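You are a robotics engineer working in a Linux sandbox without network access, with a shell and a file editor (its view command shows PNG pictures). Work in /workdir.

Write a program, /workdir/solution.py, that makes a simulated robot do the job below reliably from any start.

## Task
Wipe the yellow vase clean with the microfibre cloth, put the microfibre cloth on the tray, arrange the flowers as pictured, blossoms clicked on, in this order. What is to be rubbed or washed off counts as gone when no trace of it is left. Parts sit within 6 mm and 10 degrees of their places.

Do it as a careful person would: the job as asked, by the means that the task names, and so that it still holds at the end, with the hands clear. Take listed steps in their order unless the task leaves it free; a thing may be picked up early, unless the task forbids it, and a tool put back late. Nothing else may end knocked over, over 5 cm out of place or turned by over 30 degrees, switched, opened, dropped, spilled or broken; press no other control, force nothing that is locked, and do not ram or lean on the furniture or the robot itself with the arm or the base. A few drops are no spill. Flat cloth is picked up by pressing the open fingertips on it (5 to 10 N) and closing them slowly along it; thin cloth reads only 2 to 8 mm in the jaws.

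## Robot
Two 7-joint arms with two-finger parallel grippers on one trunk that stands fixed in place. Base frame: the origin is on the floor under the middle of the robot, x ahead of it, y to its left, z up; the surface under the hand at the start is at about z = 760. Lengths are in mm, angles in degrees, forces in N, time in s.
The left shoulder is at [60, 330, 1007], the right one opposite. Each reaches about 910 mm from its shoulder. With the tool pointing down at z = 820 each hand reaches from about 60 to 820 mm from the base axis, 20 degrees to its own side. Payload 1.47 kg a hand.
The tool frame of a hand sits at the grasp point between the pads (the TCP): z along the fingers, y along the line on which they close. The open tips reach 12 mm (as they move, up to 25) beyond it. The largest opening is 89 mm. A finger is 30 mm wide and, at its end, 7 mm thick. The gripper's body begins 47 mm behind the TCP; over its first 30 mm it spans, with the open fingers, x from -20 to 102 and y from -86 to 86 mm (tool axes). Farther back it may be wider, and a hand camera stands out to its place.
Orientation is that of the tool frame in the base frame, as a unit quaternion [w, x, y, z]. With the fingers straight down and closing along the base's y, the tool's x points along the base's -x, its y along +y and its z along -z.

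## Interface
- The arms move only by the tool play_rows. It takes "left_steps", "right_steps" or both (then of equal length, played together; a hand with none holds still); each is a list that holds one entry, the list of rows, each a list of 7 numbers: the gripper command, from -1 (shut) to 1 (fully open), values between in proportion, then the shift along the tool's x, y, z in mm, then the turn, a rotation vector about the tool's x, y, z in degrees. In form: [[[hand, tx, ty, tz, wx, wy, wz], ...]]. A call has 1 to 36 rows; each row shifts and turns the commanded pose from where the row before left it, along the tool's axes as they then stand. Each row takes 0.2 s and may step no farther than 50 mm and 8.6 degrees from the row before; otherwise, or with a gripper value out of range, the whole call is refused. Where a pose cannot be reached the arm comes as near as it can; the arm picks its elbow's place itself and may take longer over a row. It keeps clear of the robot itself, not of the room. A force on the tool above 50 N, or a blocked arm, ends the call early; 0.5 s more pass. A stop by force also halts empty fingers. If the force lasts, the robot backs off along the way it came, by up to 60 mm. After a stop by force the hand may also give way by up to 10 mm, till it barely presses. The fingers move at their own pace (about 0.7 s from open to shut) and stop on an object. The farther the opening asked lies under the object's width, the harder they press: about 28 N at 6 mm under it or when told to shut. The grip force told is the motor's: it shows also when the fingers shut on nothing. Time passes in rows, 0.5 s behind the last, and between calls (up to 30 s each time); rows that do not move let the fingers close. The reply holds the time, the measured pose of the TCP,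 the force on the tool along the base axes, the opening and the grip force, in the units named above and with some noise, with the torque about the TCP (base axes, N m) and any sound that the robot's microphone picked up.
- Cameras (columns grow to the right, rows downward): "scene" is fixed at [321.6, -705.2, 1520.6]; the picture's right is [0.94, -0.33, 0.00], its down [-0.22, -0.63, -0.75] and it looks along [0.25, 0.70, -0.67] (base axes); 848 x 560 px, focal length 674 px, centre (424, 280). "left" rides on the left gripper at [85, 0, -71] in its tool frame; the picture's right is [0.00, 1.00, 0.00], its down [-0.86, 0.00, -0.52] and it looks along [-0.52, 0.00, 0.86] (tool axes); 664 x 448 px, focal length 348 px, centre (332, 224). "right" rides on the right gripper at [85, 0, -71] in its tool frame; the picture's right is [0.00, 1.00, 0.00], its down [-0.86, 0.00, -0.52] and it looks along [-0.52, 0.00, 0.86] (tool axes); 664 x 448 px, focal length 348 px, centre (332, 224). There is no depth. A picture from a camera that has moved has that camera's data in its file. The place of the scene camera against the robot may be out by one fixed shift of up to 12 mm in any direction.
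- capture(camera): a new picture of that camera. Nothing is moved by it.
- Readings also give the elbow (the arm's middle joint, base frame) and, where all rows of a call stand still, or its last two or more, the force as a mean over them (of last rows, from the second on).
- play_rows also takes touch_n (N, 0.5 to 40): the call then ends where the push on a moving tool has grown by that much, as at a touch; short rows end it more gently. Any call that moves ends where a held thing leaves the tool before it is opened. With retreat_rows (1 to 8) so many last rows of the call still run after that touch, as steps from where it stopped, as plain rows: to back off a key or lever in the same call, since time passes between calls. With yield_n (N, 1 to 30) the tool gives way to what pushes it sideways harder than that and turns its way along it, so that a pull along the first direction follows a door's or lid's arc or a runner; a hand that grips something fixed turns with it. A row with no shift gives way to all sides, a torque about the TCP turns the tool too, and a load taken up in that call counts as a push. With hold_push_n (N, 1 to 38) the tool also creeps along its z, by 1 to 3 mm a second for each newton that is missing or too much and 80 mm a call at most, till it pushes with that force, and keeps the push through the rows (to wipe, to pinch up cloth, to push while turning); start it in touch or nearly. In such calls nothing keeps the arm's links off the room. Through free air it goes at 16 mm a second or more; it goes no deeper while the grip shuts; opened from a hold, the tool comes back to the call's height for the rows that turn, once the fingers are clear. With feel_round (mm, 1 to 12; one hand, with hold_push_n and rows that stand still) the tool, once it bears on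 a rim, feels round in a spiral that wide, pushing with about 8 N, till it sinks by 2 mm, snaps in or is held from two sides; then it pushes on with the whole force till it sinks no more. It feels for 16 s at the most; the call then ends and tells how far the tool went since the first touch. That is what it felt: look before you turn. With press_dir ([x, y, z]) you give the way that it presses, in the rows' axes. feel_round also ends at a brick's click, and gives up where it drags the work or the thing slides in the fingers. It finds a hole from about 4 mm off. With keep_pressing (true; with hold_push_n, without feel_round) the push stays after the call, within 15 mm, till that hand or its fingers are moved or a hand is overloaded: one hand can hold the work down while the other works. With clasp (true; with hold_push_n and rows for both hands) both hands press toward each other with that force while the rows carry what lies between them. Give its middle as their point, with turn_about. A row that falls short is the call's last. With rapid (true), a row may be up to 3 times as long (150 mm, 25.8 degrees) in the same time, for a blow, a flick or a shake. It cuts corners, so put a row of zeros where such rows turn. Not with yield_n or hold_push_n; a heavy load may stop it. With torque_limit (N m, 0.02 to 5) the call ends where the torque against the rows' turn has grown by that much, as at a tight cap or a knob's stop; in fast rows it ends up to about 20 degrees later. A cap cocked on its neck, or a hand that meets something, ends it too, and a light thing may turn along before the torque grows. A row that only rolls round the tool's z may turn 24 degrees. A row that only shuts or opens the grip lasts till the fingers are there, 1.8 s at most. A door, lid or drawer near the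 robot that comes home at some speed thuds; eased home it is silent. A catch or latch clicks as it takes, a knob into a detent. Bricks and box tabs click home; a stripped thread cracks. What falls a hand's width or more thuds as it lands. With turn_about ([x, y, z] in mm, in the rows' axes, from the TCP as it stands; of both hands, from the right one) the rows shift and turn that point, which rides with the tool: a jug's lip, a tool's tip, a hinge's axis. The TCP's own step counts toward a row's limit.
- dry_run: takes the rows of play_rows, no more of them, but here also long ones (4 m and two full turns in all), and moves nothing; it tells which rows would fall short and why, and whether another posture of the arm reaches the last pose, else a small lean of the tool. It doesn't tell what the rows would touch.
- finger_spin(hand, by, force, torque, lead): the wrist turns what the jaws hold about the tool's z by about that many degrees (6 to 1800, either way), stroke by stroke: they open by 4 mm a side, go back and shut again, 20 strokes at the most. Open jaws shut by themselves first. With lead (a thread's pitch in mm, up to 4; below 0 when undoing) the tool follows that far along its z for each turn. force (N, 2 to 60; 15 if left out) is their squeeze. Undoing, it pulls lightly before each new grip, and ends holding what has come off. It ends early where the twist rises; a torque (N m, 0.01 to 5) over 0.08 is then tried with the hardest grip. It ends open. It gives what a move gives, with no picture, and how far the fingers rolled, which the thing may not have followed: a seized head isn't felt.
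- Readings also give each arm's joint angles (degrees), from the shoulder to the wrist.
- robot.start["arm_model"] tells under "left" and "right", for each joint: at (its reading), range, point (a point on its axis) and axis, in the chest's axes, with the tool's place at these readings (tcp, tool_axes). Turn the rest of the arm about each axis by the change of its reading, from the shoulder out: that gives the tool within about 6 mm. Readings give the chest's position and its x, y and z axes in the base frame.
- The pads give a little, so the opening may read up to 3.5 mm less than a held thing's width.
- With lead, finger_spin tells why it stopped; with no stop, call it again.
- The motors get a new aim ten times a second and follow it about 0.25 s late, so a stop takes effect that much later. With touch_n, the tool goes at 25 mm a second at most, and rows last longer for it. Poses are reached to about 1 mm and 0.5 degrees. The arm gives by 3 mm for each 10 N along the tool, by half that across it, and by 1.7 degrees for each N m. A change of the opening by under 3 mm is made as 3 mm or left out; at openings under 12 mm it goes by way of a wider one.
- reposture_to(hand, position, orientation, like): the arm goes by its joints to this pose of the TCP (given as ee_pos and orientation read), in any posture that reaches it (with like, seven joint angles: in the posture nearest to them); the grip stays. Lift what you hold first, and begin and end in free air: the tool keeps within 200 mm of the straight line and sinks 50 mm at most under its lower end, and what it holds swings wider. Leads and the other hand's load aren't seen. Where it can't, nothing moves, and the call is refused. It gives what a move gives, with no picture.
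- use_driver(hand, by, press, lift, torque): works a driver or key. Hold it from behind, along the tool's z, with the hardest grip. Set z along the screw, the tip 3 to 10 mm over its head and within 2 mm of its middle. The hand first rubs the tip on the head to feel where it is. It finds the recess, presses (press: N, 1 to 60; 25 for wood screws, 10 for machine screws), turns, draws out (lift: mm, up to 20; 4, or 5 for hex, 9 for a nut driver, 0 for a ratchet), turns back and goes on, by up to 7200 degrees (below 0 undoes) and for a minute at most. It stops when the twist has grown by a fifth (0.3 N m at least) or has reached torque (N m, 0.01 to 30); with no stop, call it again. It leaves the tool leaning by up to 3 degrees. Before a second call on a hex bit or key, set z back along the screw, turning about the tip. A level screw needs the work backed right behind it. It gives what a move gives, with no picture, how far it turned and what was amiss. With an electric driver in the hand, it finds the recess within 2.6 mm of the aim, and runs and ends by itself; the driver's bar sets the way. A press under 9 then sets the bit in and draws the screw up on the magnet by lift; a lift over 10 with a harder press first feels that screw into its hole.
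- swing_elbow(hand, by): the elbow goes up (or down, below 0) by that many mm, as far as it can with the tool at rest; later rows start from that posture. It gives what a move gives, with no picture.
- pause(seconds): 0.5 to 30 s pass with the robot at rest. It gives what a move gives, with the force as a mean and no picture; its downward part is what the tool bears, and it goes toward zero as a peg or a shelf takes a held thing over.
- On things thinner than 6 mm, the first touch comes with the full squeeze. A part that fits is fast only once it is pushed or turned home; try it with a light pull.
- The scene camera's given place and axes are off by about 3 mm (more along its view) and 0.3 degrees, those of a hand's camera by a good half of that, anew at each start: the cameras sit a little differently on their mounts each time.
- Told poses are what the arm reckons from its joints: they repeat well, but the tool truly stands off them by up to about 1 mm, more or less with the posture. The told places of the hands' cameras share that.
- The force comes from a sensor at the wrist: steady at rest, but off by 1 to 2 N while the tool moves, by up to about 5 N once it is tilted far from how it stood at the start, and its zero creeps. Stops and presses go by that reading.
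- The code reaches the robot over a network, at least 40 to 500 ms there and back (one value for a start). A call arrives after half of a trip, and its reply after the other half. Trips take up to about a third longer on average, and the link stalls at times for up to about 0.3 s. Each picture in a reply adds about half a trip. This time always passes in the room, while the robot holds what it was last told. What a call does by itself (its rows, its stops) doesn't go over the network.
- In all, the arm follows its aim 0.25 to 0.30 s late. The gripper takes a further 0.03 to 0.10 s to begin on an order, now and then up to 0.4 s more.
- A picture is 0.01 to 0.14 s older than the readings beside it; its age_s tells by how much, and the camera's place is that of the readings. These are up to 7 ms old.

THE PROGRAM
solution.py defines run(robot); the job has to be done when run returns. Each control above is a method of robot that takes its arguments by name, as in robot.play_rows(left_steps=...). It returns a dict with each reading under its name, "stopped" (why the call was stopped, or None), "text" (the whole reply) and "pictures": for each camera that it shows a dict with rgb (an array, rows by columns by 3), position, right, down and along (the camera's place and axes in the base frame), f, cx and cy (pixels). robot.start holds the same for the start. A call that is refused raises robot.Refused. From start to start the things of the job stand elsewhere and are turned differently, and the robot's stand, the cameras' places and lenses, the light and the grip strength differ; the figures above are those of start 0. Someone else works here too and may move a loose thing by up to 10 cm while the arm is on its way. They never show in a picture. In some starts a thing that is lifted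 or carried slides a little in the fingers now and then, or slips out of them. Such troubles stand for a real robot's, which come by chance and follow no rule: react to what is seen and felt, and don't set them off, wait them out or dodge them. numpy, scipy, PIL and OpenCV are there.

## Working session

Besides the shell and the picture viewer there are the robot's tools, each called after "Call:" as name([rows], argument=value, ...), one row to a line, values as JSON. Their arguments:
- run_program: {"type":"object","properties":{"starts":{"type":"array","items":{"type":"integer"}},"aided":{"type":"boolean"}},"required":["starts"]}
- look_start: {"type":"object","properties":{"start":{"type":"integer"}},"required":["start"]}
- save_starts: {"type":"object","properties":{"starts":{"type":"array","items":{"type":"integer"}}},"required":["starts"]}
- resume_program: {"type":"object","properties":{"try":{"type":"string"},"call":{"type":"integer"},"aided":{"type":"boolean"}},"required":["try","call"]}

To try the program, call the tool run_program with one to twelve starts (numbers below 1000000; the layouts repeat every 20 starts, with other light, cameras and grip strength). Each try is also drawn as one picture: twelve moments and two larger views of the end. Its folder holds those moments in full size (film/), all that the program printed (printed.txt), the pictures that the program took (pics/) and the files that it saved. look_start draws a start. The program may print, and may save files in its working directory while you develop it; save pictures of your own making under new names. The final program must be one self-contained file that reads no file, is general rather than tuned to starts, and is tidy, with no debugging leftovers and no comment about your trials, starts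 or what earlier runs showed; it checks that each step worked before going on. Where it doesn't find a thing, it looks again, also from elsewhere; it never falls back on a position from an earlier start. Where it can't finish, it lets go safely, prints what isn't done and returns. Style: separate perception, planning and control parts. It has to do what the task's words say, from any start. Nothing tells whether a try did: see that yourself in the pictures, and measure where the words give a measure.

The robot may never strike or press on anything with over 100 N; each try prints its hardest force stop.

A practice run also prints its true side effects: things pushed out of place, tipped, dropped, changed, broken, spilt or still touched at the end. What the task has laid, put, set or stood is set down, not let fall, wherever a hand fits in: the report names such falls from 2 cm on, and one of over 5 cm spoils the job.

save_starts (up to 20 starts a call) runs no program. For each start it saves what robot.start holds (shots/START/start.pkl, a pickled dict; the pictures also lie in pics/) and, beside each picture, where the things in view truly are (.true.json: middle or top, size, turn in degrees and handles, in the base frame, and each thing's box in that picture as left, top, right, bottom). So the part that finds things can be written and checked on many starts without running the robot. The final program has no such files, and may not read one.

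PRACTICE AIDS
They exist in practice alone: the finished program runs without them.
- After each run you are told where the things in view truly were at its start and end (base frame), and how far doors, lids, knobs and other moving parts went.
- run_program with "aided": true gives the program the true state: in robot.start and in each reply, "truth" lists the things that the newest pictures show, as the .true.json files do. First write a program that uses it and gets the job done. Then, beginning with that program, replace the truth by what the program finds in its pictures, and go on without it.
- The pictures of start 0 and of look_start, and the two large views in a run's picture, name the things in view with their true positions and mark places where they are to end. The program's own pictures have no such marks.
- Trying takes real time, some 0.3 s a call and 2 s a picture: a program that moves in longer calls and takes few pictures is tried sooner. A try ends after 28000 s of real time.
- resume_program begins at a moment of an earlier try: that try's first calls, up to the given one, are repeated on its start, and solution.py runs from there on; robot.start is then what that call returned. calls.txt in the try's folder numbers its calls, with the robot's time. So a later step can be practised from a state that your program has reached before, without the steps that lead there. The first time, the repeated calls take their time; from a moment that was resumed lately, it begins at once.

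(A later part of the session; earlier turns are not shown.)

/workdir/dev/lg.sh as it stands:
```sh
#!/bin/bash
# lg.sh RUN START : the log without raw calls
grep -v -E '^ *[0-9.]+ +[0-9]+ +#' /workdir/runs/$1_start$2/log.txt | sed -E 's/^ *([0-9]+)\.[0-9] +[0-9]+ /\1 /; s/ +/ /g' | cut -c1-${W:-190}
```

```bash
cd /workdir; W=140 dev/lg.sh 017 107 | tail -n +24 | grep -v -E "follow_holder|touch -> False|^ (pink|white)"
```

```text
80 fit3 seat VASE_LOOK [13, 14, 15] 0.40 moved foot [3.2, 1.9, 0.0] top [3.2, 1.9, 0.0] err [1.9 1.2 0. ] tilt 0/0
84 touch -> True short 5.05 goal-tool [-0.1, 0.2, -5.0]
92 seat -> done
95 PICK sprig 0
95 pick -> right ('bud', 30) cost 2.43 [408.0, -388.7, 788.4] tilt 61.49 to axis 20
110 relocate -> fit4 sprig 0.69 [ 405. -323. 773.] err [1.9 2. 1.9] tilt 80/81
110 pick -> right ('bud', 30) cost 1.62 [412.6, -388.4, 792.1] tilt 60.97 to axis 20
118 seize -> right bud 11.2
119 fit5 gauge Rsprig [23] 0.52 moved foot [-2.5, -1.5, 0.6] top [-0.5, 0.8, -0.1] err [0.9 0.8 0. ] tilt 79/82
124 PLANT 0 right None cost 0.36 [423.1, 123.0, 1034.9] tilt 18.84 None
124 fit6 gauge Rsprig [24] 0.50 moved foot [-8.3, -0.5, 2.8] top [-0.1, 0.5, 0.4] err [ 3.5 -0.2 0.1] tilt 4/3
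127 fit8 gauge Rsprig [25] 0.48 moved foot [-9.2, -0.1, 1.9] top [-0.2, -0.5, -0.0] err [ 7.3 -2.2 -0.2] tilt 5/7
143 fit10 follow_sprig BUD_LOOK [26, 27, 28] 0.06 moved foot [-0.1, 0.7, 0.4] top [0.5, -4.6, 0.3] err [28.2 22.7 30.3] tilt 3/36
143 PRINT Trouble: the sprig is not seen in its tube.
143 SURVEY
178 survey -> 
 sprig 0.62 [529. -52. 795.] tilt 114 
 sprig 0.60 [ 602. -224. 775.] tilt 77 
 sprig 0.58 [ 598. -105. 773.] tilt 80 
 sprig 0.61 [ 467. -207. 786.] tilt 79 
178 PICK sprig 0
178 pick -> right ('stem', 22) cost 2.28 [591.8, -254.3, 786.4] tilt 0.0 to axis 77
199 relocate -> fit11 sprig 0.60 [ 603. -227. 774.] err [-0. -1.5 0.7] tilt 79/79
199 pick -> right ('stem', 22) cost 2.17 [592.5, -257.2, 787.2] tilt 0.0 to axis 79
206 seize -> right stem 4.8
207 fit12 gauge Rsprig [41] 0.42 moved foot [-0.4, 1.6, -0.8] top [0.5, 2.1, 4.2] err [ 0. -2. -1.4] tilt 81/80
207 HAND_OVER right None cost 0.18 [348.1, 244.0, 862.9] tilt 21.39 None left None cost 0.49 [350.0, 338.8, 893.9] tilt 60.0 None
219 fit13 hand_over Rsprig [42, 43, 44] 0.23 moved foot [-4.0, 0.7, 0.5] top [-3.8, -0.7, 2.9] err [-2.7 -1.2 -0.2] tilt 58/58
224 seize -> left bud 11.2
234 fit14 gauge Rsprig [45] 0.34 moved foot [-14.3, -0.7, -1.3] top [1.2, 0.6, -0.1] err [-5.8 -3.3 4.7] tilt 65/58
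237 PLANT 0 left None cost 0.23 [432.0, 122.6, 1032.5] tilt 8.15 None
237 fit15 gauge Rsprig [46] 0.46 moved foot [13.8, 2.3, 1.6] top [1.4, -0.1, 0.5] err [ 0.3 1.3 -1.5] tilt 6/8
239 fit17 gauge Rsprig [47] 0.49 moved foot [1.2, 0.5, -0.5] top [-2.3, 0.1, -0.6] err [-0.6 1.9 -1.6] tilt 2/2
245 touch -> True short 3.66 goal-tool [-0.6, -0.0, -3.7]
252 fit19 follow_sprig BUD_LOOK [48, 49, 50] 0.55 moved foot [0.0, -0.2, 0.1] top [-0.0, 1.1, 0.1] err [-1.9 1.6 -2. ] tilt 1/0
252 plant -> done
252 PICK sprig 1
252 pick -> right ('stem', 22) cost 2.48 [499.0, -56.2, 825.3] tilt 0.0 to axis 114
269 relocate -> fit20 sprig 0.62 [528. -53. 795.] err [-0.9 0. -1.3] tilt 114/114
269 pick -> right ('stem', 22) cost 2.3 [498.2, -57.6, 824.3] tilt 0.0 to axis 114
276 seize -> right stem 4.8
278 fit21 gauge Rsprig [55] 0.47 moved foot [-0.7, 1.8, 0.7] top [0.9, 1.7, -3.3] err [-0.6 -0.5 -0.1] tilt 111/114
278 HAND_OVER right None cost 0.29 [328.0, 244.9, 854.1] tilt 51.34 None left None cost 0.55 [379.4, 330.9, 893.9] tilt 60.0 None
291 fit22 hand_over Rsprig [56, 57, 58] 0.18 moved foot [-6.2, -1.0, 4.9] top [-1.4, 1.5, -4.0] err [-3.8 0.3 -0.8] tilt 65/62
296 seize -> left bud 11.5
306 fit23 gauge Rsprig [59] 0.45 moved foot [1.2, -1.4, 0.1] top [0.2, -1.1, 0.1] err [-2.2 0. -0.9] tilt 65/62
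309 PLANT 1 left None cost 0.15 [469.8, 164.0, 1006.3] tilt 20.61 None
309 fit24 gauge Rsprig [60] 0.47 moved foot [-16.3, 2.2, -1.4] top [-0.2, 1.3, -0.4] err [-8. 2.9 0.1] tilt 25/19
312 fit26 gauge Rsprig [61] 0.38 moved foot [9.6, 0.9, 0.8] top [-0.6, 0.4, -0.1] err [-4.9 0.9 -1. ] tilt 18/17
316 touch -> True short 34.41 goal-tool [-8.4, -8.4, -32.3]
320 touch -> True short 34.22 goal-tool [-8.4, -8.3, -32.1]
323 touch -> True short 33.96 goal-tool [-8.3, -8.4, -31.8]
328 touch -> True short 27.29 goal-tool [-6.5, -6.5, -25.7]
332 touch -> True short 27.85 goal-tool [-6.6, -6.5, -26.3]
336 touch -> True short 27.88 goal-tool [-6.8, -6.8, -26.2]
340 touch -> True short 33.54 goal-tool [-8.9, -7.4, -31.5]
341 PRINT Trouble: the stem does not find its tube.
343 PLANT 1 left None cost 0.05 [467.6, 165.1, 1005.1] tilt 18.64 None
343 fit28 gauge Rsprig [62] 0.48 moved foot [-18.8, -1.3, -2.9] top [-0.3, -0.4, -0.5] err [-11.3 4.1 1.6] tilt 26/18
345 fit30 gauge Rsprig [63] 0.42 moved foot [0.3, 0.2, -0.6] top [-2.1, 0.3, -1.1] err [-13. 3.4 -0.1] tilt 19/18
358 fit32 follow_sprig BUD_LOOK [64, 65, 66] 0.24 moved foot [-0.6, 1.3, 0.3] top [4.2, -7.6, 1.2] err [ 21.1 24.6 -25.4] tilt 19/0
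358 plant -> done
358 PICK sprig 2
358 pick -> right ('leaves', 52) cost 3.97 [459.0, -213.8, 800.4] tilt 0.0 to axis 79
376 relocate -> fit33 sprig 0.68 [ 467. -210. 784.] err [-0.3 -0.2 -0.8] tilt 80/79
376 pick -> right ('leaves', 52) cost 3.85 [458.6, -217.4, 798.8] tilt 0.0 to axis 80
383 seize -> right leaves 32.3
384 fit34 gauge Rsprig [71] 0.59 moved foot [-3.6, -16.0, -2.2] top [-1.6, 7.3, 1.6] err [-0.6 -0.1 -3.6] tilt 82/80
384 HAND_OVER right None cost 0.25 [417.3, -278.3, 876.8] tilt 22.57 None left None cost 0.74 [390.6, -229.1, 893.9] tilt 60.0 None
402 fit35 hand_over Rsprig [72, 73, 74] 0.44 moved foot [-5.2, 10.1, -9.8] top [2.6, 2.4, 5.4] err [-2.4 8.3 -4.9] tilt 50/58
407 seize -> left bud 11.2
413 fit36 gauge Rsprig [75] 0.56 moved foot [16.4, -3.0, 0.8] top [6.0, -0.6, 1.3] err [1.2 0.6 2.7] tilt 56/58
419 PLANT 2 left None cost 0.29 [375.7, 157.1, 1005.3] tilt 16.47 None
419 fit37 gauge Rsprig [76] 0.59 moved foot [-1.1, 2.3, 0.4] top [1.2, 1.7, 0.2] err [2.7 1.4 1.4] tilt 19/22
421 fit39 gauge Rsprig [77] 0.55 moved foot [-7.8, 1.1, 0.3] top [0.4, 0.5, 0.0] err [-1.6 2.3 1.1] tilt 17/23
428 touch -> True short 1.54 goal-tool [0.8, 0.6, -1.6]
437 fit41 follow_sprig BUD_LOOK [78, 79, 80] 0.04 moved foot [0.4, 0.5, 0.3] top [-2.8, -2.9, 0.2] err [-28.7 26.1 -25.5] tilt 20/3
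437 PRINT Trouble: the sprig is not seen in its tube.
437 SURVEY
464 survey -> 
 sprig 0.65 [ 598. -105. 772.] tilt 80 
 sprig 0.59 [442. 260. 772.] tilt 81 
 sprig 0.48 [267. 294. 777.] tilt 74 
464 PICK sprig 2
464 pick -> left ('bud', 30) cost 1.71 [331.1, 303.5, 799.4] tilt 64.53 to axis 10
489 relocate -> fit42 sprig 0.67 [265. 295. 774.] err [-3.1 -0.5 5.1] tilt 77/77
489 pick -> left ('bud', 30) cost 1.76 [328.8, 306.7, 796.4] tilt 58.19 to axis 20
497 seize -> left bud 11.2
498 fit43 gauge Rsprig [93] 0.56 moved foot [-4.4, -2.6, 1.2] top [-0.4, -0.4, -0.1] err [-2.4 -1.7 2.7] tilt 74/77
502 PLANT 2 left None cost 0.31 [378.8, 154.6, 1005.4] tilt 24.43 None
502 fit44 gauge Rsprig [94] 0.56 moved foot [-1.8, 0.3, 1.0] top [1.5, -0.3, 0.0] err [-1.2 -3. -1.7] tilt 20/20
503 fit46 gauge Rsprig [95] 0.48 moved foot [-6.7, 0.7, 1.1] top [-1.1, 0.9, -0.4] err [ 1.5 0.8 -1.3] tilt 20/21
510 touch -> True short 0.95 goal-tool [0.6, -1.0, -0.6]
517 fit48 follow_sprig BUD_LOOK [96, 97, 98] 0.27 moved foot [1.9, 0.2, -0.8] top [-9.4, -3.5, -3.8] err [ 0.7 -4.2 3.3] tilt 24/33
517 plant -> done
517 PICK sprig 4
517 pick -> left ('stem', 22) cost 2.53 [462.4, 234.1, 786.3] tilt 0.0 to axis 81
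530 relocate -> fit49 sprig 0.70 [441. 261. 770.] err [-0.2 1.8 -0.6] tilt 82/81
530 pick -> left ('stem', 22) cost 2.5 [456.8, 240.6, 786.8] tilt 0.0 to axis 82
537 seize -> left stem 4.8
539 fit50 gauge Rsprig [102] 0.40 moved foot [-3.9, 0.7, -2.9] top [-4.5, -1.1, 2.0] err [ 1.2 1.6 -0.8] tilt 85/80
539 HAND_OVER left None cost 0.25 [367.9, 310.0, 862.3] tilt 24.7 None right None cost 0.85 [320.6, 229.1, 893.9] tilt 60.0 None
555 fit51 hand_over Rsprig [103, 104, 105] 0.30 moved foot [4.8, -9.6, -3.6] top [3.2, -3.1, 3.8] err [ 2.1 -4.6 -0.5] tilt 55/56
560 seize -> right bud 11.5
565 fit52 gauge Rsprig [106] 0.41 moved foot [7.6, 0.1, -0.2] top [0.0, -0.3, 0.1] err [ 0.9 -3.1 1.8] tilt 57/56
574 PLANT 4 right None cost 0.41 [475.2, 84.7, 1005.7] tilt 16.73 None
574 fit53 gauge Rsprig [107] 0.47 moved foot [-1.9, 0.1, 0.3] top [0.3, -0.3, 0.1] err [ 2.9 -1.3 1.3] tilt 19/19
575 fit55 gauge Rsprig [108] 0.45 moved foot [5.3, 0.7, -0.5] top [-0.7, 1.1, -0.1] err [2.9 0.1 2.7] tilt 23/20
582 touch -> True short 7.41 goal-tool [-0.7, 1.4, -7.3]
583 touch -> True short 7.55 goal-tool [-1.7, 1.0, -7.3]
591 fit57 follow_sprig BUD_LOOK [109, 110, 111] 0.44 moved foot [-0.1, 0.5, 0.5] top [0.9, -3.8, -1.0] err [ 2.2 1.5 -1.7] tilt 22/23
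591 plant -> done
591 PICK sprig 3
591 pick -> right ('head', 20) cost 7.22 [573.5, -56.4, 798.5] tilt 0.0 to axis 80
602 relocate -> fit58 sprig 0.55 [ 601. -107. 773.] err [ 2. -1.2 0.7] tilt 80/81
602 pick -> right ('head', 20) cost 7.1 [576.8, -58.8, 799.3] tilt 0.0 to axis 80
610 seize -> right head 11.2
611 fit59 gauge Rsprig [116] 0.36 moved foot [4.8, -0.9, 14.2] top [1.4, 1.3, 0.5] err [ 0.1 1.6 -6.9] tilt 72/81
611 SET_DOWN right
619 touch -> True short 2.99 goal-tool [-0.4, -0.4, -3.0]
622 PICK sprig 3
622 pick -> right ('leaves', 52) cost 4.61 [318.6, -432.2, 790.1] tilt 15.0 to axis 67
631 relocate -> fit60 sprig 0.67 [ 300. -429. 772.] err [-1.6 1. -0.2] tilt 81/81
631 pick -> right ('stem', 22) cost 4.22 [273.8, -429.2, 788.6] tilt 15.0 to axis 66
639 touch -> True short 0.06 goal-tool [0.3, 0.1, -0.0]
641 seize -> right stem 4.8
643 fit61 gauge Rsprig [121] 0.53 moved foot [0.6, -0.0, -0.1] top [0.6, 0.8, -0.2] err [-0.8 0.7 -0.8] tilt 81/81
643 HAND_OVER right None cost 0.17 [473.9, -147.5, 866.9] tilt 5.52 None left None cost 0.79 [519.4, -69.1, 893.9] tilt 60.0 None
659 fit62 hand_over Rsprig [122, 123, 124] 0.51 moved foot [-1.2, 0.6, 2.0] top [-0.9, 2.5, -1.2] err [-2.4 1.9 0. ] tilt 62/61
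664 seize -> left bud 11.2
672 fit63 gauge Rsprig [125] 0.55 moved foot [-0.0, -0.9, 0.2] top [0.6, -1.9, 0.2] err [-2.7 2.6 -0.4] tilt 62/61
676 PLANT 3 left None cost 0.3 [386.6, 75.3, 1004.6] tilt 20.81 None
676 fit64 gauge Rsprig [126] 0.53 moved foot [-2.5, 2.4, -0.2] top [-1.3, 1.5, -0.1] err [-1.8 2.8 -0.3] tilt 19/21
678 fit66 gauge Rsprig [127] 0.49 moved foot [-10.5, -1.5, -0.6] top [3.9, -0.1, 0.6] err [-3.3 3.1 0.2] tilt 16/22
685 touch -> True short 0.88 goal-tool [-0.3, -0.8, -1.2]
693 fit68 follow_sprig BUD_LOOK [128, 129, 130] 0.04 moved foot [-0.1, 0.1, 0.1] top [0.2, -1.0, -0.1] err [-26.1 -22.5 -25.9] tilt 20/0
693 PRINT Trouble: the sprig is not seen in its tube.
693 ENOUGH
693 END
```

```bash
cd /workdir; wc -l src/*.py dev/*.py; cat src/a_head.py src/b_shapes.py
```

```text
   145 src/a_head.py
   120 src/b_shapes.py
   572 src/c_see.py
   237 src/d_plan.py
   479 src/e_scene.py
   131 src/f_arm.py
   144 src/g_cell.py
   455 src/h_job.py
     8 dev/all.py
     1 dev/am.py
    68 dev/base0.py
     3 dev/cfg.py
    24 dev/dbg.py
    10 dev/ds.py
    22 dev/e1.py
    23 dev/e10.py
    25 dev/e2.py
    17 dev/e3.py
    23 dev/e4.py
    40 dev/e5.py
    16 dev/e6.py
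    30 dev/e7.py
    24 dev/e8.py
    13 dev/e9.py
    15 dev/fv.py
    74 dev/kin0.py
   162 dev/mock.py
    29 dev/mock0.py
    16 dev/mont.py
    10 dev/p1.py
    18 dev/p2.py
    23 dev/p3.py
     9 dev/p4.py
     9 dev/p5.py
    12 dev/p6.py
    12 dev/p7.py
    11 dev/p8.py
     8 dev/p9.py
    27 dev/pv.py
    16 dev/s1.py
    67 dev/t1.py
    32 dev/t2.py
     8 dev/t3.py
    23 dev/t4.py
     9 dev/t5.py
    41 dev/vt.py
    42 dev/w1.py
  3303 total
"""Wipe the yellow vase, put the cloth on the tray and build the oleander posy.

The file has four parts: the shapes of the things and of the robot, perception
(pictures to poses), planning (poses to joint angles and paths) and control
(moves, skills and the job). Lengths are in mm, angles in degrees, forces in N.
A pose is a 4 x 4 matrix in the base frame; most functions take stacks of them.
"""
import copy
import itertools
import math
from dataclasses import dataclass, field, replace

import cv2
import numpy as np
from scipy import ndimage
from scipy.optimize import least_squares
from scipy.sparse import csgraph
from scipy.spatial.transform import Rotation


class Trouble(Exception):
    """A step did not work out; the caller may look again and retry."""


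class Lost(Trouble):
    """A thing is not where it was thought to be, so the table has to be looked over again."""


# =============================================================================
# Geometry
# =============================================================================
X, Y, Z = np.eye(3)


def norm(v):
    return np.linalg.norm(v, axis=-1)


def unit(v):
    v = np.asarray(v, float)
    return v / np.maximum(norm(v), 1e-9)[..., None]


def dot(a, b):
    return np.sum(np.multiply(a, b), axis=-1)


def heading(azimuth, elevation=0.0):
    """Unit vectors with the given azimuth and elevation."""
    a, e = np.broadcast_arrays(np.radians(azimuth), np.radians(elevation))
    return np.stack([np.cos(a) * np.cos(e), np.sin(a) * np.cos(e), np.sin(e)], -1)


def azimuth_of(v):
    return np.degrees(np.arctan2(v[..., 1], v[..., 0]))


def angle_between(a, b):
    return np.degrees(np.arccos(np.clip(dot(unit(a), unit(b)), -1, 1)))


def wrap(angle, period=360.0):
    return (angle + period / 2) % period - period / 2


def pose(position=(0, 0, 0), axes=np.eye(3)):
    position, axes = np.asarray(position, float), np.asarray(axes, float)
    out = np.zeros(np.broadcast_shapes(position.shape[:-1], axes.shape[:-2]) + (4, 4))
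    out[..., :3, :3], out[..., :3, 3], out[..., 3, 3] = axes, position, 1.0
    return out


def turn(axis, angle):
    """Poses turned about an axis through the origin."""
    vector = np.radians(np.asarray(angle, float))[..., None] * unit(axis)
    axes = Rotation.from_rotvec(vector.reshape(-1, 3)).as_matrix()
    return pose(axes=axes.reshape(vector.shape[:-1] + (3, 3)))


def frame(position, z, x=None):
    """Poses with the given z axis and with x as near as can be to the given one."""
    z = unit(z)
    if x is None:
        x = np.where(np.abs(z[..., 2:]) > 0.8, X, Z)
    y = unit(np.cross(z, x))
    return pose(position, np.stack(np.broadcast_arrays(np.cross(y, z), y, z), -1))


def origin(t):
    return t[..., :3, 3]


def axis_of(t, index=2):
    return t[..., :3, index]


def inverse(t):
    axes = np.swapaxes(t[..., :3, :3], -1, -2)
    return pose(-np.einsum("...ij,...j->...i", axes, origin(t)), axes)


def carry(t, points):
    """Points given in the frames t, in the base frame."""
    points = np.asarray(points, float)
    if points.ndim == 1:
        return t[..., :3, :3] @ points + origin(t)
    return points @ np.swapaxes(t[..., :3, :3], -1, -2) + origin(t)[..., None, :]


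def shifted(t, offset):
    """The poses moved by an offset along the base axes."""
    return pose(offset) @ t


def backed(t, distance):
    """Tool poses drawn back along their fingers."""
    return t @ pose(-np.multiply.outer(distance, Z))


def turn_between(a, b):
    """Rotation vector from pose a to pose b, in a's axes."""
    return Rotation.from_matrix(a[:3, :3].T @ b[:3, :3]).as_rotvec(degrees=True)


def nearest(poses, reference):
    """The pose of the stack that is turned least from the reference."""
    return poses[np.sum(poses[:, :3, :3] * reference[:3, :3], axis=(1, 2)).argmax()]


def blend(a, b, count):
    """Poses in equal steps along the straight way from a to b, both included."""
    share = np.linspace(0, 1, count + 1)[:, None]
    axes = a[:3, :3] @ Rotation.from_rotvec(share * turn_between(a, b), degrees=True).as_matrix()
    return pose(origin(a) + share * (origin(b) - origin(a)), axes)


def grid(*values):
    """All combinations of the values, as one flat array for each of them."""
    return [g.ravel().astype(float) for g in np.meshgrid(*values, indexing="ij")]


def ring(radius, height, count=16):
    return radius * heading(np.arange(count) * 360.0 / count) + height * Z


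# =============================================================================
# Shapes of the things and of the hand
# =============================================================================
TABLE_Z = 760.0

VASE_HEIGHTS = (0, 10, 25, 45, 60, 75, 90, 105, 120, 130, 144)
VASE_RADII = (28, 38, 47, 51.5, 50, 46, 40, 34, 31, 31.5, 36)
VASE_RIM_WIDTHS = (62, 80)

HOLDER_SEAT = 122.0          # height of the seated holder's underside in the vase
HOLDER_YAW = 45.0            # the leaflet shows the tubes on the diagonals ...
VASE_FRONT = 174.0           # ... of a vase whose marked side has this azimuth
# Mouths of the five tubes in the holder's frame, the middle one first; z points out.
HOLDER_MOUTHS = frame(
    np.vstack([56.0 * Z, ring(25.5, 33.7, 4)]),
    np.vstack([Z, heading(np.arange(4) * 90.0, 70.0)]))

# A sprig's frame sits at the end of its stem, with z toward the peg.
SPRIG_LENGTH = 118.0
SPRIG_SINKS = 30.0
BUD_TOP, BUD_WIDTH = 111.0, 11.0

# A blossom's frame sits at the mouth of its tube, with z toward the petals and x to a petal's tip.
PETAL = np.array([(4.6, 0, 17), (6.1, 4.4, 16), (9.1, 7.5, 17.3), (12.8, 7.9, 20), (16.1, 5, 21.4), (18.1, 0, 22.8),
                  (15.8, -3.8, 23.5), (12, -6.8, 24), (7.5, -7.3, 22.5), (5.1, -4.6, 18)])
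PETAL_HEIGHT = 22.0
PEG_SINKS = 7.0

# The frames of the stand, the tray and the leaflet sit on the table, with x away from their front.
STAND_SIZE = np.array([240.0, 220.0, 12.0])
STAND_SOCKETS = np.array([(90, 70, 40), (90, 0, 40), (90, -70, 40), (32, 35, 40), (32, -35, 40)], float)
STAND_PEGS = np.array([(-32, 71, 22), (-32, 19, 22), (-32, -34, 22), (-88, 71, 22), (-88, 19, 22)], float)
TRAY_SIZE, TRAY_RIM = np.array([363.0, 270.0, 5.0]), 30.0
LEAFLET_FACE = np.array([(-94, -210, 3), (-94, 210, 3), (38, 210, 265), (38, -210, 265)], float)
CLOTH_HEIGHT, CLOTH_RADIUS = 25.0, 62.0
BOTTLE_RADIUS, BOTTLE_HEIGHT = 38.0, 246.0

# Rods (two ends and a radius) that fill each kind of part, and the height of its middle.
BLOSSOM_RODS = [(5 * Z, 13 * Z, 6.5)] + [(19 * Z, tip, 6.0) for tip in ring(12.3, 20, 5)]
PART_RODS = {
    "holder": [(12 * Z, carry(mouth, -5 * Z), 6.5) for mouth in HOLDER_MOUTHS]
    + [(a, b, 12.0) for a, b in zip(ring(27, 14, 8), np.roll(ring(27, 14, 8), 1, 0))],
    "sprig": [(2 * Z, 48 * Z, 2.5), (63 * Z, 84 * Z, 16.0), (102 * Z, 112 * Z, 6.0)],
    "pink": BLOSSOM_RODS,
    "white": BLOSSOM_RODS,
    "cloth": [(0 * Z, 0 * Z, CLOTH_RADIUS)],
}
PART_MIDDLES = {"holder": 28.0, "sprig": 59.0, "pink": 12.0, "white": 12.0}

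SIDES = ("left", "right")
FULL_OPENING = 88.8
FINGER_BALLS = 23
CAMERA_IN_TOOL = pose([85.0, 0.0, -71.0], np.array(
    [[0, 1, 0], [-0.8552, 0, -0.5183], [-0.5183, 0, 0.8552]]).T)


@dataclass(eq=False)
class Part:
    """A part at a pose; score tells how clearly it was seen."""
    kind: str
    place: np.ndarray
    score: float = 1.0

    def middle(self):
        return carry(self.place, PART_MIDDLES[self.kind] * Z)

    def rods(self):
        return [(carry(self.place, a), carry(self.place, b), radius) for a, b, radius in PART_RODS[self.kind]]

    def balls(self):
        return np.array([(*centre, radius) for a, b, radius in self.rods()
                         for centre in np.linspace(a, b, int(norm(b - a) / max(radius, 7)) + 1)])


def tipped(azimuths):
    """Poses of a blossom that lies on its side, facing those ways."""
    return frame(10.5 * Z, heading(azimuths, 21), Z) @ pose(-14 * Z)


def finger_reach(opening):
    """How far the fingertips stand beyond the TCP."""
    return float(np.interp(opening, (0, 12, 30, 55, 72, 89), (24, 25, 24.5, 22, 18.5, 12)))


def hand_balls(opening):
    """Balls (x, y, z, radius) that fill the hand, in the tool frame; the fingers come first."""
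    half, tip = opening / 2, finger_reach(opening)
    knuckle = np.array([0, np.interp(opening, (0, 30, 55, 89), (43, 56, 66, 76)),
                        np.interp(opening, (0, 30, 55, 89), (-45, -47, -53, -66)), 13])
    hinge = np.array([0, half + 11, tip - 44, 13])
    finger = [(x, half + 3.3, tip - z, 3.3) for x in (-12.3, -6, 0, 6, 12.3) for z in (3.3, 9)]
    finger += [(x, half + 6.3, tip - z, 6.5) for x in (-9.3, 0, 9.3) for z in (18, 27, 36)]
    finger += [hinge + (x, 0, 0, -3) for x in (-7, 7)] + [(hinge + knuckle) / 2, knuckle]
    body = [(3, y, z, r) for y in (-27, 0, 27) for z, r in ((-68, 33), (-100, 37), (-130, 39))]
    camera = [(92, 0, -82, 27), (65, 0, -105, 15), (-46, 0, -92, 24), (-46, 0, -110, 24)]
    wrist = [(0, 0, -165, 50), (0, 45, -165, 20), (0, 0, -210, 55), (0, 0, -250, 58)]
    finger = np.array(finger, float)
    return np.vstack([finger, finger * (1, -1, 1, 1), body, camera, wrist])


def ball_pieces(balls):
    """Convex pieces around balls, given as rows of a centre and a radius."""
    corners = 1.08 * np.vstack([ring(1.0, 0.0, 8), ring(0.7, 0.7, 6), ring(0.7, -0.7, 6), Z, -Z])
    return [ball[:3] + ball[3] * corners for ball in balls]


def finger_pieces(opening):
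    """Convex pieces that cover the fingers as the hand's camera sees them, in the tool frame."""
    half, tip = opening / 2, finger_reach(opening)
    hinge, _, knuckle = ball_pieces(hand_balls(opening)[FINGER_BALLS - 3:FINGER_BALLS])
    pieces = [np.stack(grid((-15.5, 15.5), (half - 0.7, half + thick), (tip - start, tip - end)), 1)
              for thick, start, end in ((7.5, -0.5, 15), (13.5, 12, 50))]
    pieces.append(np.vstack([hinge, knuckle]))
    return pieces + [piece * (1, -1, 1) for piece in pieces]


def vase_radius(height):
    return np.interp(height, VASE_HEIGHTS, VASE_RADII)
```

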